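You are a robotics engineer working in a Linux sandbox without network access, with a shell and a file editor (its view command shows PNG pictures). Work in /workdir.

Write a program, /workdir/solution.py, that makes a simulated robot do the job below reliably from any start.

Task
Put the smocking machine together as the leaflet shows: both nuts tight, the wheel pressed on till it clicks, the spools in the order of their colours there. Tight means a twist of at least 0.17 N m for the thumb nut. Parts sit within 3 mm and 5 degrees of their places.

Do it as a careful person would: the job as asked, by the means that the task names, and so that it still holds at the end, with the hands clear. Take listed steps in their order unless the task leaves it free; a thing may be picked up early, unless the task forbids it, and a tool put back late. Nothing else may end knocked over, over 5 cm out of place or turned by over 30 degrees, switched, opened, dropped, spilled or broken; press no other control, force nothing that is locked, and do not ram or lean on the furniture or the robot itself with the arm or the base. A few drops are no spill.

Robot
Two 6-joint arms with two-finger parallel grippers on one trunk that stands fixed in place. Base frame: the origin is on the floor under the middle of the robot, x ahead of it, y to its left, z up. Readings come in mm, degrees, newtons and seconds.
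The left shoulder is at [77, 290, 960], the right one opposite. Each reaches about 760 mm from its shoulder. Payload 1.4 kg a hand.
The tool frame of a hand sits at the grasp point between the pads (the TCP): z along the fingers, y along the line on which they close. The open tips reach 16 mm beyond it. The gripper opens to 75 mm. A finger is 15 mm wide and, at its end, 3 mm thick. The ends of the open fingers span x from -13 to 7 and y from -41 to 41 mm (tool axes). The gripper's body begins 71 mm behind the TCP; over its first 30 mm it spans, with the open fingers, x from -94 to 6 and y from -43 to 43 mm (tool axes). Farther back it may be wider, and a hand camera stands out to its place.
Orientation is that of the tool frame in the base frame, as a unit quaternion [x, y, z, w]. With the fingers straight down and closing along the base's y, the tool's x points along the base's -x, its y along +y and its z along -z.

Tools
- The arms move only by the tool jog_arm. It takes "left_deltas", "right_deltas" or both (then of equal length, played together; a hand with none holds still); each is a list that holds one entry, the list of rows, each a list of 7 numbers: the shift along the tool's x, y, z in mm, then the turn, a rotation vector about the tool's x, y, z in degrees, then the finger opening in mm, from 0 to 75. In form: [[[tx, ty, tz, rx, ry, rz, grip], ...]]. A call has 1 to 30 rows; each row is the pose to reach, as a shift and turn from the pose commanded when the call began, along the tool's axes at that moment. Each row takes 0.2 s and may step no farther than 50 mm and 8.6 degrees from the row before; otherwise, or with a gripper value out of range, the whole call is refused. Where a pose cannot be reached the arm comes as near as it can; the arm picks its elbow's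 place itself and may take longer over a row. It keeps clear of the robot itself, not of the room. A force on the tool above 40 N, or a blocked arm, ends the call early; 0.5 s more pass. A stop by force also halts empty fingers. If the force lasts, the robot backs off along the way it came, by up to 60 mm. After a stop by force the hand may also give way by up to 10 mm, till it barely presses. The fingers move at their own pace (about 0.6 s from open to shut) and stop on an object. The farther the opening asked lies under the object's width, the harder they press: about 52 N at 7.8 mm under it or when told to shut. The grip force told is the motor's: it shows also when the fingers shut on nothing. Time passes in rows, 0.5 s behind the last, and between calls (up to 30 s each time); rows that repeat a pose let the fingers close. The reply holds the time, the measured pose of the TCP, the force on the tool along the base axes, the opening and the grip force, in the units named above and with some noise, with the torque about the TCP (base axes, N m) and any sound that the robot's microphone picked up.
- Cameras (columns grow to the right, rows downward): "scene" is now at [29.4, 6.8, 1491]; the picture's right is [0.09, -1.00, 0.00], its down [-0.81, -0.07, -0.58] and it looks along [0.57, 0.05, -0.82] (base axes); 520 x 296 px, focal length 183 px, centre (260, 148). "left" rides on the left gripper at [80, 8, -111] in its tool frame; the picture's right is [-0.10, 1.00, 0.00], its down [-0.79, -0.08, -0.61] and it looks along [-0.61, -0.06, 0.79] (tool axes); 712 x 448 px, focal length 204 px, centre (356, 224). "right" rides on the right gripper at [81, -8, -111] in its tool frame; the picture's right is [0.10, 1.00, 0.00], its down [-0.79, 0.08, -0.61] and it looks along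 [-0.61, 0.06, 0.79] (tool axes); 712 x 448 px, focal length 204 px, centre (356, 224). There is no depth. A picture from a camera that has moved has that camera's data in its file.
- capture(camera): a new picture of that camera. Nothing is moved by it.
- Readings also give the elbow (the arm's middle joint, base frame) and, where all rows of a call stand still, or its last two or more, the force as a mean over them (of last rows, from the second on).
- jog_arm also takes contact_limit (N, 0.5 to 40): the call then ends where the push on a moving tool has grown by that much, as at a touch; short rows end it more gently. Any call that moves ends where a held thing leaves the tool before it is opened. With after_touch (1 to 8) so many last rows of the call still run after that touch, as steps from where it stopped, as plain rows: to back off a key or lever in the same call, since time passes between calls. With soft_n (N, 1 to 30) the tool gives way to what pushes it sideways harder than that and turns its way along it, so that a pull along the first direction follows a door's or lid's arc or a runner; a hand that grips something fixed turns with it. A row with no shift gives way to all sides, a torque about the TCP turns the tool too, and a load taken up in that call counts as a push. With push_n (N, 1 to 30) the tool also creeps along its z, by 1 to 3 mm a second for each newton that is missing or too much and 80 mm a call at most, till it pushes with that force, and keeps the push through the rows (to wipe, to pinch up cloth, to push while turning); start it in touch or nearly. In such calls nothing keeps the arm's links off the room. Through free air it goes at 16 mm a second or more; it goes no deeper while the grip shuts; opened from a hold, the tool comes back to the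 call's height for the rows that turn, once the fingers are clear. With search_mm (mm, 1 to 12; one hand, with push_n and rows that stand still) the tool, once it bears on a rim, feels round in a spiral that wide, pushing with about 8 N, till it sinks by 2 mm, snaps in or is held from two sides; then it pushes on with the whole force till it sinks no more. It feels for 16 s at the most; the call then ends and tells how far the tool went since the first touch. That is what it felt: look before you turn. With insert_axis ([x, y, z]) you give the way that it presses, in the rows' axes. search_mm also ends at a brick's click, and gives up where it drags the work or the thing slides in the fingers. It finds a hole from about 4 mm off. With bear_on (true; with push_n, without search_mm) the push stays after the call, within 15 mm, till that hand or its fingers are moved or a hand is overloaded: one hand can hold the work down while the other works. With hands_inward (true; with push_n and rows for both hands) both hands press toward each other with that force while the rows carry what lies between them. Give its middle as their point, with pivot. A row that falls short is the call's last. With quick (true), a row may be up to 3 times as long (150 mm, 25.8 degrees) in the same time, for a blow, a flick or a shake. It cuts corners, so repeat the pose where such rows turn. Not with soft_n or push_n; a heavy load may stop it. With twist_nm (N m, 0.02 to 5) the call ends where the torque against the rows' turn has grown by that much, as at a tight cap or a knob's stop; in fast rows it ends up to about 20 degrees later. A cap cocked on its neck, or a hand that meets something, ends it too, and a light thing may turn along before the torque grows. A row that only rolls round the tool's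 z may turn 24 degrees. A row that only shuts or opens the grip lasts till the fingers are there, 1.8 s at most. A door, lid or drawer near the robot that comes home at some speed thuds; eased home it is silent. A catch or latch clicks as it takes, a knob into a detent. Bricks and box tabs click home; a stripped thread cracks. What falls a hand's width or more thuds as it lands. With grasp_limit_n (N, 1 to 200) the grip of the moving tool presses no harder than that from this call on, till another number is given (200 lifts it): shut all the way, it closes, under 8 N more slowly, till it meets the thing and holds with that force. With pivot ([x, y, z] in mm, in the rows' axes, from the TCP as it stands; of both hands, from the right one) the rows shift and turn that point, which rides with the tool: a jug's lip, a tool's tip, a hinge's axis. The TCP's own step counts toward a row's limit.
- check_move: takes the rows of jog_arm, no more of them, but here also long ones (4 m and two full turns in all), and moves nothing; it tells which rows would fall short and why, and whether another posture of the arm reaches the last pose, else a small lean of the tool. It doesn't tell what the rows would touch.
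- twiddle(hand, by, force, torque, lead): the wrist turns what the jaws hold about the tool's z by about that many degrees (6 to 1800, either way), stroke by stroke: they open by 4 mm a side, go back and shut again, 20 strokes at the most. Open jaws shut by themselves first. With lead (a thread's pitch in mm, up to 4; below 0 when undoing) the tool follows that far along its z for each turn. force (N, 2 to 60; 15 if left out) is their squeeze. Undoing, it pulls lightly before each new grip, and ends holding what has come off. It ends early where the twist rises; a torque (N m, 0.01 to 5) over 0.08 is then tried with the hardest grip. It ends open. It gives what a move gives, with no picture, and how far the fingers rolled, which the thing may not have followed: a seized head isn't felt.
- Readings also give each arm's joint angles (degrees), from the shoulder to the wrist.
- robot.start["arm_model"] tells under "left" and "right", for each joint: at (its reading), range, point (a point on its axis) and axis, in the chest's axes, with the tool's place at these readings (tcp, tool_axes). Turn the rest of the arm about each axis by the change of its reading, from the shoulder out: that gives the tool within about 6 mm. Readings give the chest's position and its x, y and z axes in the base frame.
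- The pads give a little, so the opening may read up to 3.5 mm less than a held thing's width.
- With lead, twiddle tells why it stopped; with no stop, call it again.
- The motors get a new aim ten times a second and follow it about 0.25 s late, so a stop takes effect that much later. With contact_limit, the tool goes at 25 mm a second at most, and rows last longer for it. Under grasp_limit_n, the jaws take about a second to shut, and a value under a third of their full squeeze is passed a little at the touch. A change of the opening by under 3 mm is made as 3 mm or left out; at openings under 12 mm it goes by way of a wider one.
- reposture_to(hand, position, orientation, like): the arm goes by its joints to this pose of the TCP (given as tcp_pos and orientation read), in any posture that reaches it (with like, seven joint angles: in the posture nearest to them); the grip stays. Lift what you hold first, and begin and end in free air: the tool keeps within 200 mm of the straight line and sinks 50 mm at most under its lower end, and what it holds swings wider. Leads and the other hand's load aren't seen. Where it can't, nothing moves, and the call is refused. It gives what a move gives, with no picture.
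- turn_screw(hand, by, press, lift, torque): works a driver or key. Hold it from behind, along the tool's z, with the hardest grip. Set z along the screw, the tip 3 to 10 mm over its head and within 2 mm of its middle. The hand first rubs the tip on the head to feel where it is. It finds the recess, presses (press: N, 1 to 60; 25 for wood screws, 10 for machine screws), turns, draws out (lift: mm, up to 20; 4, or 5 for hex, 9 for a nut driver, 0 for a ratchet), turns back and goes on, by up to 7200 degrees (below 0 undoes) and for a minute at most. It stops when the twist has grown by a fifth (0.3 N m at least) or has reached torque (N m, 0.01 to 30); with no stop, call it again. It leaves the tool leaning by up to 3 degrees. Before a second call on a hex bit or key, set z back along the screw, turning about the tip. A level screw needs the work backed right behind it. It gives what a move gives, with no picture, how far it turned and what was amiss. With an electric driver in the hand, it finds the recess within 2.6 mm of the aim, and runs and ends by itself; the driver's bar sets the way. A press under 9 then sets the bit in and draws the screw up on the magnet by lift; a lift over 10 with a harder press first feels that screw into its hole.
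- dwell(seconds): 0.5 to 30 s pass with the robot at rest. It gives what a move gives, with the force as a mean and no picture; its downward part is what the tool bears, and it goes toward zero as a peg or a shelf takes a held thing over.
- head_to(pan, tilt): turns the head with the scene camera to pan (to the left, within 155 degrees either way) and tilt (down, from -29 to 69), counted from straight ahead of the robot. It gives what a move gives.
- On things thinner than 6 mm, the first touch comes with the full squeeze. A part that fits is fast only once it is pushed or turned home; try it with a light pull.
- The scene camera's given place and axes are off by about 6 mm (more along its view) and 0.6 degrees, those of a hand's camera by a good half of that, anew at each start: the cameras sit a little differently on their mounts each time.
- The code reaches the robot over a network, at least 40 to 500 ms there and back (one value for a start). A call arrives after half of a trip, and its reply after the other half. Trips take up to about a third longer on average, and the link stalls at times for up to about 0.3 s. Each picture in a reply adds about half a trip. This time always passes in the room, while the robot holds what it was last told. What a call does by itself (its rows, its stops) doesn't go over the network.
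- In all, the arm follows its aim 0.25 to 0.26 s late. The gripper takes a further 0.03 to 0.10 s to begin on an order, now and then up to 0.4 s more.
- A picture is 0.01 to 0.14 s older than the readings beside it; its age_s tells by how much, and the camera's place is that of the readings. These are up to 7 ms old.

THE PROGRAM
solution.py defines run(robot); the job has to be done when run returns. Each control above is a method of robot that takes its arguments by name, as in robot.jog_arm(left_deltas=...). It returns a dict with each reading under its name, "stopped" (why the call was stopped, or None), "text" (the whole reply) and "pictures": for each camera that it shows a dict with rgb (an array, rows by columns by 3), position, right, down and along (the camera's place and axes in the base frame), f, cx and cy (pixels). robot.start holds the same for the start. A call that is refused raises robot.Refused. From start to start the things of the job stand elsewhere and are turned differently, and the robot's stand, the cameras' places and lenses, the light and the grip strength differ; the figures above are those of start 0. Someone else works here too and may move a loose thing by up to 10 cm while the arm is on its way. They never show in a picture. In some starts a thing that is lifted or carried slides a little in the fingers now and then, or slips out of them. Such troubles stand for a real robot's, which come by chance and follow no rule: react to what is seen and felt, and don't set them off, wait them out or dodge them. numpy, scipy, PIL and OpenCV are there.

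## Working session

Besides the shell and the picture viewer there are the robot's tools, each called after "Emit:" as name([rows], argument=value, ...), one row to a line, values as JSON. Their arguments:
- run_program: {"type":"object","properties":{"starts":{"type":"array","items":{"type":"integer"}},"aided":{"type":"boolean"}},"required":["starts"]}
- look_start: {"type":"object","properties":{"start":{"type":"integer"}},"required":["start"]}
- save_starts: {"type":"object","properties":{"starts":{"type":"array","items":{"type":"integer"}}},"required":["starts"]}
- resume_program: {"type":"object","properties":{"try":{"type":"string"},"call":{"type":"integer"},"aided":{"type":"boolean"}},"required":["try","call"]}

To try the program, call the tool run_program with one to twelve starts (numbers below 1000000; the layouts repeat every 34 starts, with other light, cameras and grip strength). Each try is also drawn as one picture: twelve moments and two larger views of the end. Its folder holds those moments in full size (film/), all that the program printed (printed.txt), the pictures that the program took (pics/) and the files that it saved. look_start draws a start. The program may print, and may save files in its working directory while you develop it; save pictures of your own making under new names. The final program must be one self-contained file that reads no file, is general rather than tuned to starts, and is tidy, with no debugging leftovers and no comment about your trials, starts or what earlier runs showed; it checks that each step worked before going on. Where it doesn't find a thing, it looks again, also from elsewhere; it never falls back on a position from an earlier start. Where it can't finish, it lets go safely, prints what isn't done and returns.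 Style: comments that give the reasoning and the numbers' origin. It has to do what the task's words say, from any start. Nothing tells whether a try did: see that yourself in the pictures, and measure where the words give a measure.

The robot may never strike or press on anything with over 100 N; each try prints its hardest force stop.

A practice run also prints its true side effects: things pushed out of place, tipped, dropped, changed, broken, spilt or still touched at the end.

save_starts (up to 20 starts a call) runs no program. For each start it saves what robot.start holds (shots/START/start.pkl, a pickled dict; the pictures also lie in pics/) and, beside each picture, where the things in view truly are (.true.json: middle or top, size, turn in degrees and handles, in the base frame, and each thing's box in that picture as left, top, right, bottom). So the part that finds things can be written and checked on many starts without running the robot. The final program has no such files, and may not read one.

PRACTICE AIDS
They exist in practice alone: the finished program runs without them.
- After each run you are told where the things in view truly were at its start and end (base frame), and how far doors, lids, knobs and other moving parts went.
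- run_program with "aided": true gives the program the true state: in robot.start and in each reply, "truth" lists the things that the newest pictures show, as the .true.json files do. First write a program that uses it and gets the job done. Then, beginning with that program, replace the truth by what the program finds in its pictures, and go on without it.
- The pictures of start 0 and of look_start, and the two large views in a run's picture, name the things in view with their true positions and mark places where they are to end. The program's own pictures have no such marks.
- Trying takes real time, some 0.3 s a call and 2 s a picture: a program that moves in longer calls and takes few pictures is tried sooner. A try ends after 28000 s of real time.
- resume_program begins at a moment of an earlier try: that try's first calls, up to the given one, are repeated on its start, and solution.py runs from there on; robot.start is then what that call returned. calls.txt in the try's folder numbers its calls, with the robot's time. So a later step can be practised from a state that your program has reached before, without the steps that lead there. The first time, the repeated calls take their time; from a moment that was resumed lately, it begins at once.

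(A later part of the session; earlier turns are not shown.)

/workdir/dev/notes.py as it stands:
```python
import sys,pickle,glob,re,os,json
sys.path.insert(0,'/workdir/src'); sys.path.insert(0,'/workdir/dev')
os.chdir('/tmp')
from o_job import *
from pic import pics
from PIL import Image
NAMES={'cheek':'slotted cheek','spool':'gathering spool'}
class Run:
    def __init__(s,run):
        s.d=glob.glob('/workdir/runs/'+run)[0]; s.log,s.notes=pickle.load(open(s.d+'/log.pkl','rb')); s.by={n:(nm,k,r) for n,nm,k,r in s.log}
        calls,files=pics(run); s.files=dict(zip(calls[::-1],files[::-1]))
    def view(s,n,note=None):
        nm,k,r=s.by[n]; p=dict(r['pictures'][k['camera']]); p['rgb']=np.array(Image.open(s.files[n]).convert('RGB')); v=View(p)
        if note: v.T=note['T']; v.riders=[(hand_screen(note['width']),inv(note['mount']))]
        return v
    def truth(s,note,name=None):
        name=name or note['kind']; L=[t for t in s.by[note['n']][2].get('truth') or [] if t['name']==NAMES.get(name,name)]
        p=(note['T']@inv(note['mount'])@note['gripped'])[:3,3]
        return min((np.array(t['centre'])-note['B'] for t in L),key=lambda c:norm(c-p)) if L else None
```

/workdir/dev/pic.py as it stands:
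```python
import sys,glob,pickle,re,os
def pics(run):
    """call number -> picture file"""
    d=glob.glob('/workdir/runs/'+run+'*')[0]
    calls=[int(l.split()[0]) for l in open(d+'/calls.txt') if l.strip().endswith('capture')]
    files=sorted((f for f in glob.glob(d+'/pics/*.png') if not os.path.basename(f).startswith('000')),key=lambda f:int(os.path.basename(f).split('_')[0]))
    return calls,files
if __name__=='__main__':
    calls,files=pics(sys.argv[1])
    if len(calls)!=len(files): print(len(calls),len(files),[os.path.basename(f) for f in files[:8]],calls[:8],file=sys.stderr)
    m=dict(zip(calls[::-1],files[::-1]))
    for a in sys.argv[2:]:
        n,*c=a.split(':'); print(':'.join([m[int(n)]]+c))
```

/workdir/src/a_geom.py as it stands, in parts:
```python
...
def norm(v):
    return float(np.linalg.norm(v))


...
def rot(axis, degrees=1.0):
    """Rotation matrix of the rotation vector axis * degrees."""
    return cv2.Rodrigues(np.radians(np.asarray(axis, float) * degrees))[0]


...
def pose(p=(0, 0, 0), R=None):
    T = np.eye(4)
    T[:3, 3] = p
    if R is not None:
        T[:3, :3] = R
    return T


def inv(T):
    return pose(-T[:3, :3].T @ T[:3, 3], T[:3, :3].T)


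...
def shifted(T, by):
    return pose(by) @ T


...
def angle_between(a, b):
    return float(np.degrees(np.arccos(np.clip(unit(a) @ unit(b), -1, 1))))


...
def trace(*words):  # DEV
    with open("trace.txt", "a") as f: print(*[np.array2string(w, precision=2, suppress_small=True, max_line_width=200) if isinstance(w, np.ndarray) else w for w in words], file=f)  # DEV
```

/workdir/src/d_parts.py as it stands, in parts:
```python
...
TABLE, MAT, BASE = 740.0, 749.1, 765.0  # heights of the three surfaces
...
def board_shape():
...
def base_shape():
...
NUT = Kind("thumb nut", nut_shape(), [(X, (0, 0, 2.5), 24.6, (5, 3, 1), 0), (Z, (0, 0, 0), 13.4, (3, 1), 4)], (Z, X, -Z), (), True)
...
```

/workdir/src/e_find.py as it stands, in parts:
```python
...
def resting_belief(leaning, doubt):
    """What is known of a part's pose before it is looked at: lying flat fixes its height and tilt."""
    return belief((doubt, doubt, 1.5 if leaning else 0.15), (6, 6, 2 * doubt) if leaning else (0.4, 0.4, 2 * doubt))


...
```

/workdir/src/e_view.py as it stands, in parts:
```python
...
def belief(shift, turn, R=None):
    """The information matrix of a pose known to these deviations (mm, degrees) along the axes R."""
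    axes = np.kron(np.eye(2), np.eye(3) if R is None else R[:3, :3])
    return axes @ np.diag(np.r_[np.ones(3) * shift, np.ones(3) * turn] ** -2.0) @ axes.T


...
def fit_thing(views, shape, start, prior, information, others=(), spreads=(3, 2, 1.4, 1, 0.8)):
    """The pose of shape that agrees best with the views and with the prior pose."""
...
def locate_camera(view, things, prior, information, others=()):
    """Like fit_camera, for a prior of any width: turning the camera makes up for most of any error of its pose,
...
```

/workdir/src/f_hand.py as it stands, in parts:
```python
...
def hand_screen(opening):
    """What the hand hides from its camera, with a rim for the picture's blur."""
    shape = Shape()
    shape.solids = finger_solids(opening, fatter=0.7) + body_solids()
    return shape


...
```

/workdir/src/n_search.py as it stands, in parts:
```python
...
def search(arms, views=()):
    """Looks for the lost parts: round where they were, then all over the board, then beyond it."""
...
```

```bash
cd /workdir && cat v.py; python v.py /tmp/a.png 1.5 runs/031_start138/dbg_0658.jpg runs/031_start138/dbg_0660.jpg runs/031_start138/dbg_0662.jpg runs/031_start138/dbg_0673.jpg runs/031_start138/dbg_0676.jpg runs/031_start138/dbg_0339.jpg c=3
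```

```text
import sys,cv2,numpy as np
# v.py out scale file[:x0,y0,x1,y1] ...   (hand pictures are shown upright)
out=sys.argv[1]; sc=float(sys.argv[2]); ims=[]
cols=None
for a in sys.argv[3:]:
    if a.startswith('c='): cols=int(a[2:]); continue
    f,*c=a.split(':')
    im=cv2.imread(f)
    if im.shape[1]==712: im=im[::-1,::-1]
    if c:
        x0,y0,x1,y1=map(int,c[0].split(',')); im=im[y0:y1,x0:x1]
    ims.append(cv2.resize(im,None,fx=sc,fy=sc,interpolation=cv2.INTER_CUBIC))
cols=cols or (1 if len(ims)==1 else 2)
H=max(i.shape[0] for i in ims);W=max(i.shape[1] for i in ims)
R=-(-len(ims)//cols); M=np.zeros((R*H,cols*W,3),np.uint8)
for k,i in enumerate(ims): M[k//cols*H:k//cols*H+i.shape[0],k%cols*W:k%cols*W+i.shape[1]]=i
cv2.imwrite(out,M)
```

View /tmp/a.png

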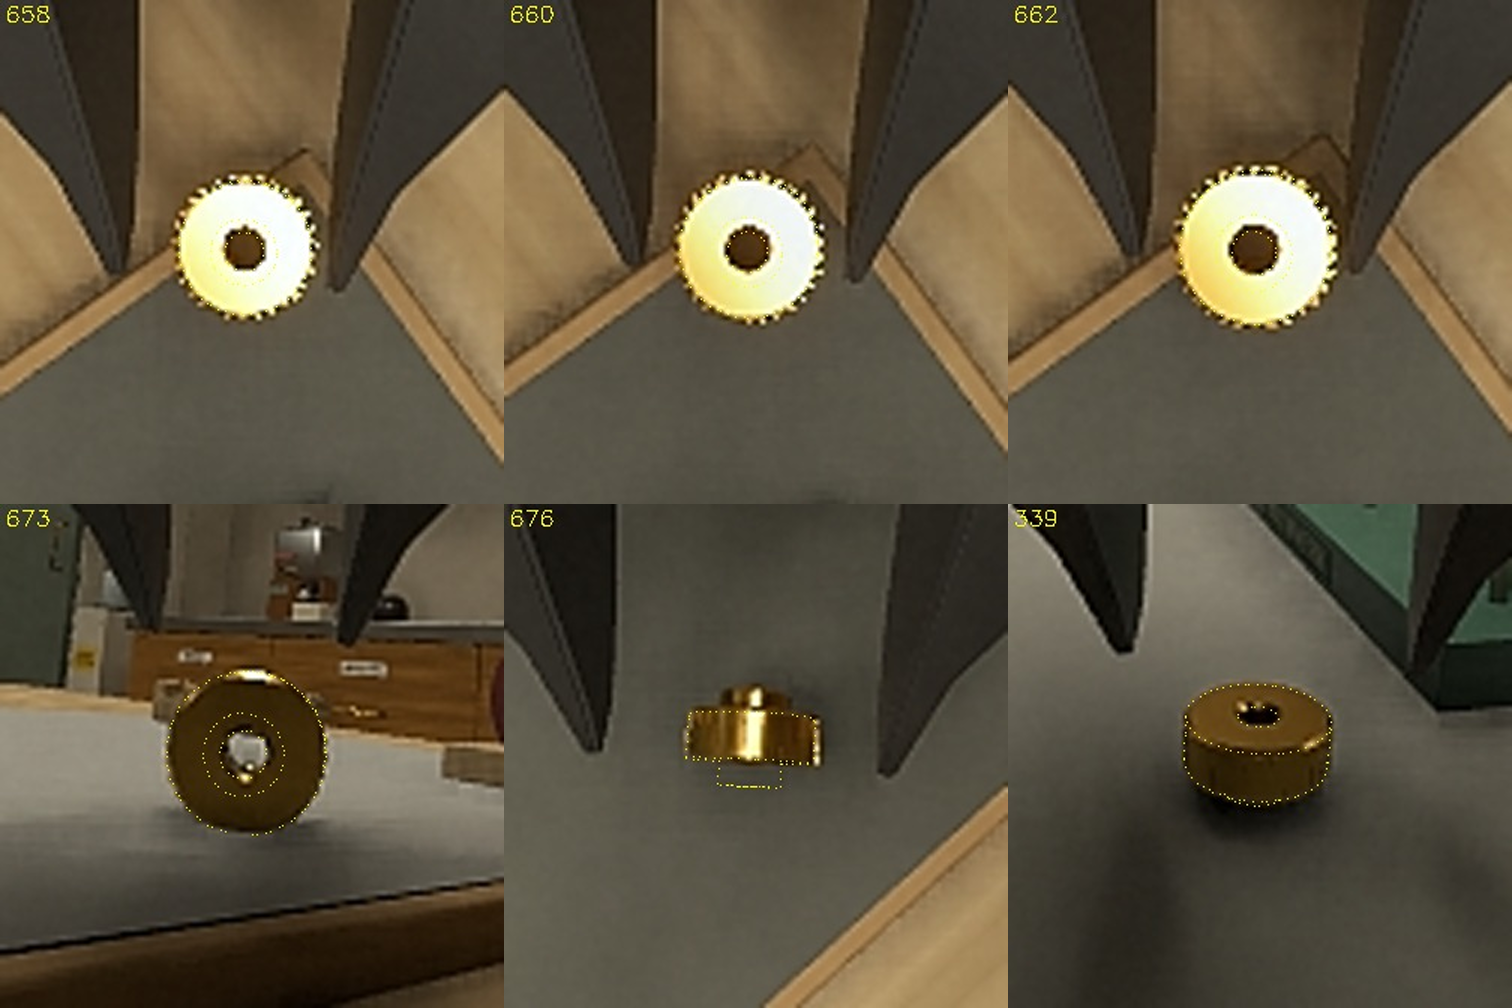

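```bash
cd /workdir/dev && cat > n1.py <<'E'
from notes import *
board=(board_shape(),np.eye(4)); base=(base_shape(),np.eye(4))
for run in sys.argv[1:]:
    R=Run(run); B=R.notes[0]['B']
    for l in open(R.d+'/trace.txt'):
        if not l.startswith('sight thumb nut'): continue
        n=int(re.search(r'#(\d+)',l)[1]); nm,k,r=R.by[n]; v=R.view(n)
        note=min((x for x in R.notes if x['arm']==k['camera']),key=lambda x:abs(x['n']-n))
        v.riders=[(hand_screen(r[k['camera']+'_gripper_width'] if k['camera']+'_gripper_width' in r else R.by[n-1][2][k['camera']+'_gripper_width']),inv(note['mount']))]
        vn=R.view(note['n']); prior=v.told@inv(vn.told)@note['T'] if 0 else shifted(v.told,-B)
        f=locate_camera(v,[board,base],prior,belief(15,4)); v.T=f.T
        ts=[t for t in r.get('truth') or [] if t['name']=='thumb nut']
        if not ts or f.share<0.55: continue
        t=min(ts,key=lambda t:norm(np.array(t['centre'])-B-v.T[:3,3])); c=np.array(t['centre'])-B
        if 20<t['tilt']<160 or c[2]>770: continue
        out=[]
        for Rm in (np.eye(3),rot(X,180)):
            T=pose((*c[:2],MAT+6.7),Rm); g=fit_thing([v],NUT.shape,T,T,resting_belief(False,3),[board],(5,3.5,2.5,1.5,1,0.8)); out.append(g)
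        print(run[-3:],n,'tilt',t['tilt'],'cam %.2f'%f.share,' '.join('%.2f %d w%.0f |'%(g.share,g.found,g.found-g.visible/3) for g in out),'look %.0f'%angle_between(v.T[:3,3]-c,Z))
E
export OMP_NUM_THREADS=1; python n1.py 031_start138 031_start151 031_start139 031_start157 031_start136 031_start141 031_start144 031_start166 2>&1 | tail -70
```

```text
138 339 tilt 0 cam 0.78 0.79 138 w80 | 0.48 99 w31 | look 59
138 341 tilt 0 cam 0.78 0.75 132 w73 | 0.53 107 w40 | look 62
138 348 tilt 0 cam 0.79 0.71 128 w68 | 0.55 113 w45 | look 66
138 658 tilt 0 cam 0.86 0.78 127 w73 | 0.67 138 w70 | look 7
138 660 tilt 0 cam 0.85 0.73 120 w66 | 0.66 142 w71 | look 8
138 662 tilt 0 cam 0.85 0.73 138 w76 | 0.64 152 w73 | look 10
139 372 tilt 0 cam 0.88 0.75 128 w71 | 0.49 105 w34 | look 46
139 374 tilt 0 cam 0.89 0.79 137 w79 | 0.46 102 w29 | look 48
139 379 tilt 0 cam 0.87 0.75 136 w76 | 0.43 92 w20 | look 52
139 489 tilt 0 cam 0.75 0.85 146 w89 | 0.58 108 w46 | look 57
139 493 tilt 0 cam 0.79 0.80 138 w81 | 0.59 110 w49 | look 59
139 501 tilt 0 cam 0.80 0.79 137 w80 | 0.54 107 w41 | look 62
157 472 tilt 0 cam 0.76 0.75 135 w75 | 0.46 100 w28 | look 55
157 474 tilt 0 cam 0.73 0.71 130 w69 | 0.48 103 w32 | look 59
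157 477 tilt 0 cam 0.70 0.71 131 w70 | 0.53 114 w42 | look 62
136 285 tilt 0 cam 0.76 0.00 0 w0 | 0.00 0 w0 | look 21
136 287 tilt 0 cam 0.76 0.00 0 w0 | 0.00 0 w0 | look 21
136 291 tilt 0 cam 0.75 0.00 0 w0 | 0.00 0 w0 | look 24
136 399 tilt 0 cam 0.76 0.74 127 w70 | 0.50 101 w33 | look 54
136 403 tilt 0 cam 0.75 0.72 125 w68 | 0.36 69 w6 | look 57
136 408 tilt 0 cam 0.76 0.69 124 w65 | 0.43 87 w19 | look 61
136 458 tilt 0 cam 0.60 0.73 118 w64 | 0.44 91 w23 | look 53
136 460 tilt 0 cam 0.61 0.67 113 w57 | 0.44 91 w22 | look 56
136 464 tilt 0 cam 0.66 0.71 127 w68 | 0.51 95 w33 | look 61
136 494 tilt 0 cam 0.75 0.71 121 w64 | 0.34 71 w1 | look 54
136 496 tilt 0 cam 0.75 0.73 126 w69 | 0.48 101 w31 | look 57
136 499 tilt 0 cam 0.68 0.71 127 w68 | 0.57 118 w50 | look 61
144 340 tilt 0 cam 0.77 0.77 137 w78 | 0.50 112 w37 | look 45
144 342 tilt 0 cam 0.78 0.78 141 w81 | 0.45 101 w27 | look 47
144 344 tilt 0 cam 0.76 0.69 127 w66 | 0.48 105 w33 | look 51
```

```bash
cd /workdir && grep -H "clock" runs/0{26,27,28,29,30,31}*/printed.txt | cut -c1-150; for d in runs/031_start157 runs/031_start139; do grep "DONE\|TROUBLE" $d/trace.txt | cut -c1-150; done
```

```text
runs/026_start10/printed.txt:clock 86.2 real 70.64455699920654 1798641059.1227665
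runs/026_start12/printed.txt:clock 77.9 real 62.897554874420166 1798641097.0930936
runs/026_start13/printed.txt:clock 83.0 real 68.58351588249207 1798641076.7308362
runs/026_start15/printed.txt:clock 76.3 real 63.37781238555908 1798641059.272878
runs/026_start17/printed.txt:clock 81.5 real 66.42702341079712 1798641096.7618153
runs/026_start18/printed.txt:clock 79.0 real 68.52379107475281 1798641059.2626498
runs/026_start19/printed.txt:clock 84.1 real 66.63708209991455 1798641058.4859183
runs/026_start25/printed.txt:clock 93.3 real 69.93629860877991 1798641097.4040236
runs/026_start26/printed.txt:clock 83.7 real 66.58953666687012 1798641093.3688416
runs/026_start32/printed.txt:clock 74.1 real 62.452632427215576 1798641075.6717672
runs/026_start6/printed.txt:clock 84.1 real 67.90208053588867 1798641076.9122727
runs/026_start8/printed.txt:clock 84.6 real 69.09605002403259 1798641076.949014
runs/027_start103/printed.txt:clock 2458 calls 943 real 3816 cpu 738
runs/027_start109/printed.txt:clock 317 calls 125 real 404 cpu 120 base [0. 0.] yaw -90.0 worst right bearing block 457.8, left bearing block 289.5, r
runs/027_start123/printed.txt:clock 1044 calls 418 real 1009 cpu 273
runs/029_start103/printed.txt:clock: 1.4|left_tcp_pos: [327.2, 397.2, 952.0]|left_orientation: [-0.015, 1.0, 0.0, -0.005]|left_force: [-0.4, -0.4, 1.5
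runs/029_start103/printed.txt:clock: 3.0|left_tcp_pos: [328.7, 399.5, 951.0]|left_orientation: [-0.003, 1.0, 0.001, -0.003]|left_force: [-1.4, -0.2, 0
runs/029_start123/printed.txt:clock: 1.4|left_tcp_pos: [328.3, 398.1, 950.2]|left_orientation: [-0.016, 1.0, 0.001, -0.005]|left_force: [5.8, 1.2, 1.2
runs/029_start123/printed.txt:clock: 2.8|left_tcp_pos: [329.4, 400.0, 949.9]|left_orientation: [-0.004, 1.0, 0.001, -0.003]|left_force: [5.1, 1.7, 2.0
runs/030_start103/printed.txt:clock 980 calls 397 real 1177 cpu 222
runs/030_start109/printed.txt:clock 1538 calls 623 real 1931 cpu 241 base [0. 0.] yaw -90.0 worst hand wheel 257.7, spool 5 from the left 235.5, spool
runs/030_start123/printed.txt:clock 2298 calls 854 real 2721 cpu 440
runs/031_start136/printed.txt:clock 2418 calls 950 real 3971 cpu 407
runs/031_start138/printed.txt:clock 3568 calls 1404 real 5083 cpu 1017
runs/031_start139/printed.txt:clock 2451 calls 937 real 3898 cpu 336
runs/031_start141/printed.txt:clock 644 calls 204 real 1220 cpu 213
runs/031_start144/printed.txt:clock 2190 calls 837 real 3194 cpu 428
runs/031_start149/printed.txt:clock 2568 calls 904 real 3989 cpu 361
runs/031_start151/printed.txt:clock 596 calls 236 real 1339 cpu 317
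runs/031_start155/printed.txt:clock 2286 calls 866 real 3439 cpu 334
runs/031_start157/printed.txt:clock 2582 calls 976 real 3961 cpu 371
runs/031_start161/printed.txt:clock 510 calls 127 real 1360 cpu 283 base [ 0. -1.] yaw -90.0 worst left thumb nut 282.6, top roller 257.2, right top s
runs/031_start162/printed.txt:clock 154 calls 56 real 452 cpu 64
runs/031_start166/printed.txt:clock 425 calls 180 real 987 cpu 154
DONE right cheek 91 230.2
DONE left cheek 113 276.9
DONE drive roller 137 325.9
TROUBLE right bearing block the bearing block does not go in 201 474.4
TROUBLE right bearing block the bearing block does not go in 256 601.9
DONE right bearing block 302 711.2
DONE left bearing block 328 768.1
DONE top roller 368 861.9
DONE right top strap 416 970.4
DONE left top strap 470 1105.6
TROUBLE right thumb nut stopped in row 21 (right hand): the held thing left the tool; the commanded pose is now the measured one 568 1464.0
TROUBLE right thumb nut stopped in row 22 (right hand): the held thing left the tool; the commanded pose is now the measured one 579 1502.0
DONE right thumb nut 617 1586.4
DONE left thumb nut 764 2062.8
DONE hand wheel 810 2160.1
DONE spool 1 from the left 839 2225.2
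DONE spool 2 from the left 865 2279.7
DONE spool 3 from the left 893 2351.4
DONE spool 4 from the left 924 2428.1
DONE spool 5 from the left 965 2544.8
TROUBLE right cheek the cheek jams 77 201.0
DONE right cheek 111 306.9
DONE left cheek 136 360.6
DONE drive roller 169 424.9
TROUBLE right bearing block the bearing block jams 201 503.3
DONE right bearing block 241 606.8
DONE left bearing block 283 695.7
DONE top roller 317 764.2
DONE right top strap 343 815.8
DONE left top strap 369 868.7
DONE right thumb nut 485 1260.9
DONE left thumb nut 626 1684.8
TROUBLE hand wheel the hand wheel jams 653 1750.4
TROUBLE hand wheel stopped in row 6 (right hand): the arm was blocked; the commanded pose is now the measured one 736 1947.7
TROUBLE hand wheel the hand wheel is not where it was 762 2015.5
TROUBLE hand wheel the hand wheel is not where it was 778 2064.2
DONE spool 1 from the left 817 2161.7
DONE spool 2 from the left 839 2214.4
DONE spool 3 from the left 861 2262.8
DONE spool 4 from the left 890 2334.3
DONE spool 5 from the left 915 2396.5
```

```bash
cd /workdir && for d in runs/031_start*; do echo "== $d"; grep "TROUBLE" $d/trace.txt | cut -c9-130; done
```

```text
== runs/031_start136
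right cheek the right hand does not get to its place 69 173.3
left thumb nut the machine's base is not to be seen 440 1088.7
left thumb nut the machine's base is not to be seen 476 1186.4
left thumb nut stopped in row 14 (right hand): the held thing left the tool; the commanded pose is now the measured one 59
left thumb nut stopped in row 18 (right hand): the held thing left the tool; the commanded pose is now the measured one 64
spool 3 from the left the left arm does not reach there 827 2145.6
spool 3 from the left the left arm does not reach there 828 2147.5
spool 3 from the left the left arm does not reach there 829 2148.6
spool 3 from the left the left arm does not reach there 830 2149.7
spool 3 from the left the left arm does not reach there 831 2150.8
spool 3 from the left the left arm does not reach there 832 2151.8
spool 3 from the left the left arm does not reach there 833 2152.9
spool 3 from the left the left arm does not reach there 834 2154.0
spool 3 from the left the left arm does not reach there 835 2155.1
spool 3 from the left the left arm does not reach there 836 2156.2
spool 3 from the left the left arm does not reach there 837 2157.3
spool 3 from the left the left arm does not reach there 838 2158.3
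spool 3 from the left the left arm does not reach there 839 2159.4
spool 3 from the left the left arm does not reach there 840 2160.5
spool 3 from the left the left arm does not reach there 841 2161.6
spool 3 from the left the left arm does not reach there 842 2162.7
spool 3 from the left the left arm does not reach there 843 2163.7
spool 3 from the left the left arm does not reach there 844 2164.8
spool 3 from the left the left arm does not reach there 845 2165.9
spool 3 from the left the left arm does not reach there 846 2167.0
spool 3 from the left the left arm does not reach there 847 2168.1
spool 3 from the left the left arm does not reach there 848 2169.2
spool 3 from the left the left arm does not reach there 849 2170.2
spool 3 from the left the left arm does not reach there 850 2171.3
spool 3 from the left the left arm does not reach there 851 2172.6
spool 3 from the left the left arm does not reach there 852 2173.7
spool 3 from the left the left arm does not reach there 853 2174.8
spool 3 from the left the left arm does not reach there 854 2176.1
spool 3 from the left the left arm does not reach there 855 2177.2
== runs/031_start138
right thumb nut stopped in row 13 (right hand): the held thing left the tool; the commanded pose is now the measured one 5
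right thumb nut stopped in row 12 (right hand): the held thing left the tool; the commanded pose is now the measured one 5
right thumb nut stopped in row 13 (right hand): the held thing left the tool; the commanded pose is now the measured one 5
right thumb nut stopped in row 15 (right hand): the held thing left the tool; the commanded pose is now the measured one 6
left thumb nut the left thumb nut does not sit right 704 1589.8
left thumb nut the thumb nut is not where it was 762 1782.1
left thumb nut the part for the left thumb nut is missing 818 1966.9
left thumb nut the part for the left thumb nut is missing 876 2157.9
left thumb nut the part for the left thumb nut is missing 932 2341.8
left thumb nut the left arm does not reach there 990 2532.9
hand wheel the wheel has not clicked 1037 2636.3
hand wheel the hand wheel is not where it was 1075 2728.1
hand wheel the hand wheel is not where it was 1091 2771.4
hand wheel the hand wheel is not where it was 1107 2814.4
spool 2 from the left the spool does not go in 1230 3135.8
== runs/031_start139
right cheek the cheek jams 77 201.0
right bearing block the bearing block jams 201 503.3
hand wheel the hand wheel jams 653 1750.4
hand wheel stopped in row 6 (right hand): the arm was blocked; the commanded pose is now the measured one 736 1947.7
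hand wheel the hand wheel is not where it was 762 2015.5
hand wheel the hand wheel is not where it was 778 2064.2
== runs/031_start141
top roller the top roller jams 190 477.7
top roller there is no way to put the top roller aside 192 481.2
top roller there is no way to put the top roller aside 194 507.6
top roller there is no way to put the top roller aside 196 533.2
top roller there is no way to put the top roller aside 198 558.3
== runs/031_start144
drive roller things have moved about the drive roller 102 257.8
left top strap the top strap does not go in 298 646.2
left thumb nut row 19 (row 19: the arm would meet the robot's body; short by 5.0 mm and 0.0 degrees) 447 1115.1
left thumb nut row 19 (row 19: the arm would meet the robot's body; short by 4.0 mm and 0.0 degrees) 456 1151.5
left thumb nut row 16 (row 16: the arm would meet the robot's body; short by 14.0 mm and 0.0 degrees) 471 1199.3
left thumb nut row 16 (row 16: the arm would meet the robot's body; short by 14.0 mm and 0.0 degrees) 486 1246.9
hand wheel the wheel has not clicked 540 1394.0
hand wheel the hand wheel is not where it was 574 1488.2
hand wheel the hand wheel is not where it was 604 1578.4
hand wheel the hand wheel is not where it was 640 1676.9
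== runs/031_start149
hand wheel the hand wheel jams 591 1713.5
hand wheel the wheel has not clicked 676 1965.4
hand wheel the hand wheel is not where it was 696 2023.7
hand wheel the hand wheel is not where it was 712 2072.0
== runs/031_start151
right bearing block the fingers did not get hold of the bearing block 148 341.2
right bearing block the fingers did not get hold of the bearing block 169 399.0
right bearing block the fingers did not get hold of the bearing block 190 456.3
right bearing block the fingers did not get hold of the bearing block 213 517.9
right bearing block the fingers did not get hold of the bearing block 235 592.4
== runs/031_start155
left thumb nut row 11 (row 11: joint 4 at its end (1 is at the shoulder); short by 6.0 mm and 3.0 degrees) 381 990.0
hand wheel the hand wheel jams 544 1492.6
hand wheel stopped in row 6 (right hand): the arm was blocked; the commanded pose is now the measured one 621 1673.0
hand wheel the hand wheel is not where it was 646 1735.2
hand wheel the hand wheel is not where it was 668 1792.5
spool 2 from the left the spool is not where it was 720 1930.8
== runs/031_start157
right bearing block the bearing block does not go in 201 474.4
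right bearing block the bearing block does not go in 256 601.9
right thumb nut stopped in row 21 (right hand): the held thing left the tool; the commanded pose is now the measured one 5
right thumb nut stopped in row 22 (right hand): the held thing left the tool; the commanded pose is now the measured one 5
== runs/031_start161
drive roller the machine's base is not to be seen 113 316.9
drive roller there is no way to put the drive roller aside 115 320.9
drive roller there is no way to put the drive roller aside 117 350.4
drive roller there is no way to put the drive roller aside 119 379.0
drive roller there is no way to put the drive roller aside 121 406.3
== runs/031_start162
== runs/031_start166
right bearing block the bearing block jams 160 329.8
right bearing block row 19 (row 19: the arm would meet the robot's body; short by 13.0 mm and 0.0 degrees) 163 347.5
right bearing block row 2 (row 2: the arm would meet the robot's body; short by 10.0 mm and 0.0 degrees) 166 361.1
right bearing block row 2 (row 2: the arm would meet the robot's body; short by 12.0 mm and 0.0 degrees) 169 375.5
right bearing block row 2 (row 2: the arm would meet the robot's body; short by 12.0 mm and 0.0 degrees) 172 389.5
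```

```bash
cd /workdir && awk '/DONE right top strap/,/DONE left top strap/' runs/031_start144/trace.txt | grep -v "^look\|miss\|  base" | cut -c1-200; for d in runs/031_start*; do echo -n "$d: "; grep "  rim" $d/trace.txt | awk '{printf "%s ", $2}'; echo; done
```

```text
DONE right top strap 256 559.2
===== top strap [-161.1    54.98  753.08] left 1.1 to [ 24.96  85.45 824.28] call 256
sight top strap 0.78 150 [ 0.19  0.12  0.04 -0.32 -0.15 -0.53] #259 T(-0.1 -0.1 -0.1)
sight top strap 0.74 141 [-0.13  0.78  0.02 -0.19 -0.13  0.21] #261 T(0.0 -0.9 -0.1)
sight top strap 0.77 150 [-0.13 -0.04  0.03 -0.1  -0.05 -0.08] #263 T(0.2 -0.8 -0.2)
  width 13.6 14.5 [ 1.81 -1.1   4.01]
  hold 0.78 115 [ 0.3 -0.5  1.   0.1  0.   0. ] 13.6 [-0.9 -1.1 -2.6] #266 T(0.3 -0.2 0.3)
  hold 0.89 132 [ 0.6 -0.   1.1  0.   0.3  0.1] 13.6 [-7.5  2.7 -1.6] #269 T(0.5 0.1 -0.5)
  hold 0.81 119 [ 0.5 -0.   1.  -0.   0.2  0.1] 13.6 [-0.4 -0.6  2.2] #271 T(0.7 -0.3 -0.3)
  hold 0.67 100 [ 0.5 -0.1  0.8 -0.   0.2 -0. ] 13.6 [-5.7  3.1  2.5] #273 T(0.3 0.1 1.4)
  rim 17.5 [0. 0. 0.] 15.4 [-5.7  3.1  2.5] [ 0.54 -0.12 -0.01]
  hold 0.66 99 [ 0.5 -0.1  0.8 -0.   0.3 -0. ] 13.6 [-0.5  0.6  6.6] #275 T(0.9 0.2 1.4)
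  hold 0.41 59 [ 0.2 -0.1  0.6  0.  -0.3 -0.1] 13.6 [-7.4  2.8  7.9] #277 T(1.2 -0.4 4.5)
  rim 7.7 [0. 0. 0.] 10.5 [-7.4  2.8  7.9] [ 0.78 -0.58 -0.14]
  hold 0.42 61 [ 0.1 -0.1  0.2 -0.  -0.2 -0. ] 13.6 [-6.3  3.4  0.4] #279 T(1.7 0.1 4.6)
  hold 0.44 60 [ 0.4 -0.1  0.7  0.   0.1 -0.1] 13.6 [ 3.1 -2.   6.6] #281 T(1.3 -0.6 4.2)
  rim 7.7 [0. 0. 0.] 7.5 [ 3.1 -2.   6.6] [-1.56  0.62  0.01]
  hold 0.47 70 [ 0.   0.   0.3  0.  -0.2 -0.1] 13.6 [-0.6  0.8 -2.7] #283 T(1.7 -0.3 3.7)
  hold 0.34 46 [-0.2 -0.1 -0.2  0.  -0.1 -0.1] 13.6 [-8.1  2.2  3.4] #285 T(2.1 -0.6 5.5)
  rim 7.7 [-1.2  0.   0. ] 6.1 [-8.1  2.2  3.4] [-3.25  0.7  -0.07]
  hold 0.42 64 [-0.2 -0.1 -0.1 -0.  -0.3 -0. ] 13.6 [-7.   2.3 -0.8] #287 T(2.0 0.0 5.6)
  hold 0.48 72 [-0.1 -0.1  0.  -0.  -0.4 -0. ] 13.6 [-5.4  1.8  6.7] #289 T(1.8 -0.7 5.2)
  rim 7.7 [1.2 0.  0. ] 9.6 [-5.4  1.8  6.7] [ 0.2  -0.25 -0.08]
  hold 0.38 58 [-0.2 -0.  -0.   0.  -0.3 -0.1] 13.6 [-7.2  1.7 -1.2] #291 T(1.9 -0.6 4.6)
  hold 0.43 64 [-0.1 -0.1  0.1  0.  -0.4 -0.1] 13.6 [-3.6  1.6  8. ] #293 T(1.3 -0.6 4.7)
  rim 7.7 [-0.   1.2  0. ] 9.0 [-3.6  1.6  8. ] [-1.47  0.5  -0.03]
  hold 0.41 61 [-0.1 -0.1  0.  -0.  -0.4 -0. ] 13.6 [-6.8  3.3 -0.3] #295 T(1.9 0.1 5.0)
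  hold 0.50 75 [-0.1 -0.1  0.1 -0.  -0.5 -0.1] 13.6 [-6.6  3.2  6.7] #297 T(1.5 -0.4 4.8)
  rim 7.7 [ 0.  -1.2  0. ] 9.0 [-6.6  3.2  6.7] [-1.64 -0.51 -0.1 ]
TROUBLE left top strap the top strap does not go in 298 646.2
  hold 0.38 57 alt 0.52 79 [ 0.5 -0.1  3.2  0.  -8.3 -0. ] [-0.1 -0.1  0.2  0.  -0.5 -0.1] 13.6 [0.4 0.3 2.8] #302 T(1.6 0.2 4.6)
sight top strap 0.93 232 [ 4.89 -0.68  0.03  0.02 -0.01  0.2 ] #306 T(-0.6 -0.2 -0.5)
sits cheek 0.65 151 [ 0.12  0.67  0.2   0.11 -0.25  0.32] [0.65] [ 25.22 -85.45 752.97]
sits cheek 0.80 241 [-0.47  0.19 -0.7   0.1   0.34  0.08] [0.8] [ 25.5   84.55 752.97]
sits drive roller 0.57 283 [ 1.92  0.78  1.71  2.61 -0.01 -0.25] [0.57] [ 25.36  -0.45 786.97]
sits bearing block 0.61 84 [ 0.13  0.18  0.12 -0.91  0.8  -0.88] [0.61] [ 25.22 -85.45 799.97]
sits bearing block 0.65 90 [ 0.25  0.23 -0.05 -2.54 -0.33 -0.79] [0.65] [ 25.5   84.55 799.97]
sits top roller 0.63 489 [-0.83 -0.48 -0.13 -0.57  0.   -0.11] [0.63] [ 25.36  -0.45 812.97]
sits top strap 0.81 178 [-0.58  0.45  0.3  -0.48 -0.08 -0.11] [0.81 0.82 0.56] [ 25.22 -85.45 824.27]
===== top strap [-145.39  -20.84  753.48] left 1.0 to [ 25.5   84.55 824.27] call 311
sight top strap 0.94 247 [-0.07  0.04  0.01 -0.07 -0.06  0.09] #314 T(-0.5 -0.2 -0.5)
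sight top strap 0.91 244 [-0.01  0.03  0.02  0.   -0.08 -0.01] #316 T(-0.5 -0.2 -0.5)
sight top strap 0.90 245 [ 0.06  0.12  0.01  0.05 -0.02 -0.02] #319 T(-0.6 -0.3 -0.5)
  width 13.6 14.5 [ 0.82 -0.2  -0.59]
  hold 0.87 137 [ 0.1 -0.   0.   0.   0.  -0. ] 13.6 [ 0.  -0.7 -4.8] #322 T(-0.6 -0.7 0.3)
  hold 0.81 127 [-0.  -0.   0.   0.   0.1  0. ] 13.6 [-9.2  2.8 -0.7] #324 T(0.2 0.2 -0.5)
  hold 0.88 139 [ 0. -0.  0. -0.  0.  0.] 13.6 [-3.6  1.2  0.5] #326 T(-0.5 0.1 -0.4)
  hold 0.86 133 [ 0.  -0.   0.  -0.   0.1  0.1] 13.6 [-6.2  2.2 -1.6] #328 T(-0.4 -0.0 -0.5)
  rim 17.5 [0. 0. 0.] 12.2 [-6.2  2.2 -1.6] [-0.22  0.45 -0.04]
  hold 0.86 133 [ 0.  -0.  -0.  -0.   0.1  0.1] 13.6 [ 4.9 -2.1  0.6] #330 T(-0.1 0.3 -0.1)
  hold 0.84 121 [ 0.1 -0.   0.1 -0.  -0.   0.1] 13.6 [ 1.5  0.4 -1.9] #332 T(0.1 -0.3 0.2)
  rim 7.7 [0. 0. 0.] 0.5 [ 1.5  0.4 -1.9] [-0.71  0.79  0.04]
  hold 0.88 128 [ 0.1 -0.   0.1 -0.  -0.   0. ] 13.6 [-7.   3.1  1.3] #334 T(0.1 -0.2 -0.7)
  seat 0.4 [-7.   3.1  1.3]
sits top strap 0.88 253 [-0.24  0.43  0.04  0.19 -0.12  0.22] [0.88 0.88 0.57] [ 25.5   84.55 824.27]
DONE left top strap 337 730.7
runs/031_start136: 12 12 35 27 27 9 17.5 7.7 17.5 7.7 8.7 8.7 8.7 8.7 8.7 8.7 8.7 10 22.0 22.0 22.0 22.0 22.0 22.0 22.0 22.0 22.0 22.0 
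runs/031_start138: 12 12 12 12 35 27 27 27 27 27 9 17.5 17.5 17.5 7.7 17.5 7.7 8.7 8.7 10 22.0 22.0 22.0 22.0 22.0 22.0 22.0 22.0 22.0 22.0 22.0 22.0 
runs/031_start139: 12 12 12 35 27 27 27 27 27 27 27 27 9 17.5 7.7 17.5 7.7 8.7 8.7 8.7 10 10 22.0 22.0 22.0 22.0 22.0 22.0 
runs/031_start141: 12 12 35 27 27 9 
runs/031_start144: 12 12 35 27 27 27 9 17.5 7.7 17.5 7.7 7.7 7.7 7.7 7.7 7.7 17.5 7.7 8.7 10 22.0 22.0 22.0 22.0 22.0 22.0 
runs/031_start149: 12 12 35 27 27 9 17.5 17.5 7.7 17.5 7.7 8.7 8.7 8.7 8.7 8.7 10 10 22.0 22.0 22.0 22.0 22.0 22.0 22.0 
runs/031_start151: 12 12 12 35 
runs/031_start155: 12 12 35 27 27 27 27 27 9 17.5 7.7 17.5 7.7 8.7 8.7 10 10 10 22.0 22.0 22.0 22.0 22.0 
runs/031_start157: 12 12 35 27 27 27 27 27 27 27 27 27 27 27 27 27 27 27 9 17.5 7.7 17.5 7.7 8.7 8.7 10 22.0 22.0 22.0 22.0 22.0 
runs/031_start161: 12 12 35 
runs/031_start162: 
runs/031_start166: 12 12 35 27 27 27 
```

```bash
cd /workdir && for r in 12 35 27 9 17.5 7.7 8.7 10 22.0; do echo -n "rim $r: "; cat runs/03[01]_start*/trace.txt | grep -B1 "  rim $r " | python3 -c "
import sys,re
L=[l for l in sys.stdin if not l.startswith('--')]
out=[]
for a,b in zip(L,L[1:]):
    if b.startswith('  rim'):
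        left=float(re.search(r'\] (-?[\d.]+) \[',b)[1]); m=re.search(r'T\(\S+ (\S+) (\S+)\)',a)
        out.append((left,float(m[2]) if m else 0))
print(' '.join('%.1f'%l+('(%+.0f)'%t if abs(t)>1.2 else '') for l,t in sorted(out)))
"; done
```

```text
rim 12: 0.4 1.1 1.2 1.7 2.0 2.1 2.1 2.2 2.3 2.6 2.7 3.0 3.2 3.3 3.4 3.4 3.8(-2) 3.8 3.8 4.0 4.1 4.2 5.1 5.4 5.7 5.8 5.9 6.5 6.9 7.7(-4) 11.8 12.4 12.5 12.8 12.9
rim 35: 25.9 26.0 26.7 27.2 27.5 27.6 28.2 28.8 28.9 30.0 30.1 30.1 30.3 30.4
rim 27: 14.0 16.4 16.9 17.0 17.1 17.3 17.5 17.6 17.7 18.0 18.3 18.7 19.1 19.2 19.3 19.7 19.8 20.0 20.3 20.6 21.0 21.1 22.1 24.4 26.0 26.4 26.9 26.9 26.9 26.9 26.9 27.0 27.0 27.0 27.0 27.0 27.1 27.1 27.1 27.2 27.2 27.3 27.3 27.3 27.3 27.3 27.3 27.3 27.3 27.4 27.4 27.4
rim 9: 2.6 3.0 3.3 3.3 3.3(+7) 3.4 3.5 3.6 3.7 4.6 6.1
rim 17.5: 8.3 8.4 8.7 9.1 9.3 10.0 10.2 10.3(+2) 10.4 10.7 10.7 11.0 11.1 11.9(+2) 12.2 12.3 12.6 12.7 12.8 13.4 15.4(+1) 16.2(+2) 18.0 18.3
rim 7.7: 0.0 0.1 0.3 0.4 0.4 0.5 0.5 0.5 0.5 1.0 1.5 1.5 1.8 2.2 3.0 3.0 3.7 3.9(+2) 4.3 5.2 6.1(+6) 7.5(+4) 9.0(+5) 9.0(+5) 9.6(+5) 10.5(+4)
rim 8.7: -0.5(+3) 5.6 6.0 6.0 6.3 6.3 6.4 6.4 6.4 6.4 6.5 6.6 6.6 6.7 6.8 6.9 9.2 9.2 9.4 9.5 9.5 9.6 9.6 9.6 9.6
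rim 10: 1.5 2.5(+2) 3.3(+9) 3.8(+10) 3.9(+7) 6.0(+8) 6.4(+8) 6.4(+9) 6.6(+2) 7.0(+8) 7.6(+9)
rim 22.0: 10.1 11.4 11.4 12.0 12.2 12.2 12.5 12.6 12.8 12.9 13.2 13.4 13.5 13.5 13.5 13.6 13.7 14.0 14.0 14.1 14.6 14.6 14.6 14.9 15.1 15.2 15.3 15.5 15.6 15.8 16.1 16.4(-1) 16.4 16.7 17.3 21.5 21.6 21.6 21.7 21.7 21.7 21.7 21.7 21.8 21.8 22.2 22.8 23.2 23.4(-1) 23.5(-2) 23.7(-2)
```

```bash
cd /workdir && grep -h "backing\|  press\|roller off" runs/031_start{157,136,139}/trace.txt runs/030_start123/trace.txt | cut -c1-220; cat dev/p4.py
```

```text
  roller off -0.8051852929042898
  roller off 0.3286206217236757
backing [(-70, 60, 260, np.float64(26.279852160416667), np.float64(33.893077510541616), np.float64(0.8121742483898235))]
  press 3 [-2.83 -0.44 -1.64] [ 3.76  0.89 -3.23] [-1.67 -1.91 -0.57 -0.71  0.06 -0.57] [ 0.2   0.27 -0.17 -0.03 -0.01  0.03] 
  press 7 [-6.19 -3.31 -1.96] [-11.75   7.51   3.57] [ 5.51 -4.16  9.61 -1.21 -0.71 -0.57] [ 0.19  2.55 -0.89  0.73  0.07  0.21] 
  press 11 [-11.63  -6.62  -3.16] [7.8  6.66 0.94] [ 4.36 -4.36  8.73 -2.53 -0.75 -0.45] [ 0.3   3.41 -0.95  1.15  0.02  0.36] 
  press 15 [ -6.63 -10.57  -3.75] [1.87 9.72 3.42] [ 4.83 -5.91 10.61 -2.68 -0.94 -0.54] [-0.22  5.59  0.19  1.95 -0.1   0.54] 
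  press 19 [-10.37 -13.31  -3.83] [-2.03 14.77  3.83] [ 4.4  -6.77 10.65 -2.97 -0.94 -0.6 ] [ 0.12  6.36 -0.19  2.22 -0.04  0.71] 
  press 23 [  7.71 -20.17  -3.14] [-0.81 17.27  3.02] [ 3.8  -7.5  10.89 -3.1  -0.61 -0.64] [-0.71  7.65 -0.73  2.86 -0.39  0.86] snap
  roller off 4.327941973123771
  roller off 3.857054121324964
  roller off 4.429437416079324
  roller off 3.1967477624313574
  roller off -1.5414662873677434
  roller off 0.4755920775670738
  roller off -0.9485756239781966
backing [(-80, 65, 260, np.float64(34.453194440298525), np.float64(42.010185909869506), np.float64(0.782372673255771))]
  press 3 [-1.19 -0.47 -1.  ] [1.15 0.46 1.58] [ 1.16 -0.18  1.64 -0.65 -0.55 -0.29] [ 0.45  0.48 -0.08 -0.05 -0.05  0.07] 
  press 7 [-9.37 -0.89 -2.29] [-4.41  4.02  2.48] [ 3.45 -3.32  4.27 -0.8  -0.61 -0.38] [ 0.98  3.2   0.91  0.68 -0.25  0.18] 
  press 11 [ 2.33 -6.62 -1.84] [-1.4   6.53  1.99] [-0.52 -3.36  0.85 -0.62  0.75 -0.26] [ 0.43  4.67 -0.13  0.81 -0.14  0.31] 
  press 15 [-5.68 -8.93 -3.53] [-4.98 10.41  1.5 ] [ 1.63 -4.08  3.49 -0.81  0.26 -0.31] [ 0.62  5.17  0.1   0.88 -0.15  0.29] 
  press 19 [ -2.22 -11.49  -3.06] [ 3.71 11.14  0.54] [-1.85 -3.98  4.53 -1.38  1.05 -0.96] [ 1.16  5.53  0.62  0.99 -0.13  0.35] 
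  press 23 [  2.23 -13.9   -4.92] [-8.51 15.35  4.08] [-2.77 -9.46 13.14 -3.08  1.14 -2.65] [ 0.84  7.05  1.55  1.7  -0.23  0.31] snap
  roller off 6.2008135896305845
  roller off 4.719975561646663
  roller off 2.509488209913755
  roller off 1.7315802063883723
  roller off -1.48019279606619
  roller off 0.46612103946318006
  roller off -1.6627305596239612
  roller off -1.2849951751185893
  roller off -0.955630679134532
backing [(-80, 60, 260, np.float64(31.284760173980466), np.float64(32.62438811592892), np.float64(0.7578152376115155))]
  press 3 [-8.99 -1.87  0.34] [-0.75  2.58 -1.64] [-2.65  0.2   0.7  -0.37  0.13 -0.46] [ 0.46  0.38  0.02 -0.02  0.06  0.03] 
  press 7 [-4.07 -7.28 -1.38] [-5.25  5.64  2.39] [ 3.09 -0.29  3.03 -0.62 -0.68 -0.43] [ 0.18  0.6   0.53  0.45  0.12 -0.05] 
  press 11 [  2.77 -10.22  -0.58] [ 7.74  8.13 -2.46] [-4.77 -0.96 -2.19 -0.72  1.15 -0.47] [ 0.46  0.49  0.45  0.53  0.12 -0.1 ] 
  press 15 [  0.39 -14.94  -2.45] [-6.43 12.99  1.47] [ 1.39 -2.36  5.8  -0.98  0.32 -0.44] [ 0.56  0.85  0.9   1.04  0.23 -0.18] 
  press 19 [  8.94 -19.75  -1.5 ] [ 7.22 15.72 -1.  ] [-5.06 -2.03  0.05 -1.42  1.53 -0.15] [-0.18  1.75  1.2   1.57  0.13 -0.2 ] 
  press 23 [ -4.86 -21.73  -3.94] [-2.96 19.47 -1.09] [-5.17 -2.76  2.08 -1.06  2.17 -0.41] [ 0.98  2.66  2.59  1.65  0.38 -0.07] 
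  press 27 [ -0.44 -23.17  -2.15] [-9.72 21.68  1.02] [-3.97 -4.12  2.41 -0.84  2.19 -0.86] [ 0.91 11.07 11.51  5.29  0.39  0.09] 
  press 31 [  8.41 -27.65  -2.66] [ 1.33 24.1  -2.03] [-4.17 -4.75  2.56 -1.29  2.3  -0.81] [ 0.58 11.49 12.3   6.08  0.23 -0.02] 
  press 35 [ -0.09 -28.81  -3.24] [ 6.39 25.75 -2.65] [-4.34 -4.27  3.13 -1.36  2.14 -0.78] [ 1.05 11.85 13.29  6.29  0.19 -0.02] 
  press 39 [ -7.41 -32.09  -2.71] [-8.94 30.69 -1.27] [-4.92 -5.37  2.57 -1.5   2.33 -1.02] [ 0.81 13.29 15.09  6.81  0.33  0.03] 
  roller off -2.454571339005536
  roller off -1.0471976545846984
  roller off -0.2439866471602526
  roller off -1.5096998744125893
  roller off -1.293612930119482
  roller off -0.9556339625573109
from p1 import *
s=int(sys.argv[1])
job,w=setup(s,100+s)
for t in w.things: print(t.kind.name,t.T[:3,3].round(),t.T[2,:3].round(1),end='; ')
print()
for place in job.places[:6]:
    th=min([t for t in w.loose() if t.kind is place.kind],key=lambda t:norm(t.T[:3,3]-place.T[:3,3])); th.T=place.T; th.fitted=True
for th in w.things:
    if th.kind in (STRAP,NUT):
        relief=w.relief(but=th); g=Station(th.kind,th.T)
        likely=(g.tools[...,2,2]<-0.35)&(np.abs(g.tools[...,2,1])<0.55); like,grasp=np.nonzero(likely); tools=g.tools[like,grasp]
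        c=g.clearance(relief,tools,grasp); print(th.kind.name,th.T[:3,3],rotvec(th.T),job.arms[0].error[:6])
        for a in job.arms:
            over=tools.copy(); over[:,2,3]+=g.rise(tools)+HOVER
            q=a.joints(np.array([tools,shifted(tools,g.way),over])); sp=spare(q)
            k=np.argsort(-np.minimum(sp.min(0)-2,c*3))[:1]
            for i in k: print(a.name,'clr %.1f'%c[i],sp[:,i].round(),q[0,i].round(),'w',th.kind.widths[grasp[i]],'z',tools[i,:3,2].round(2))
```

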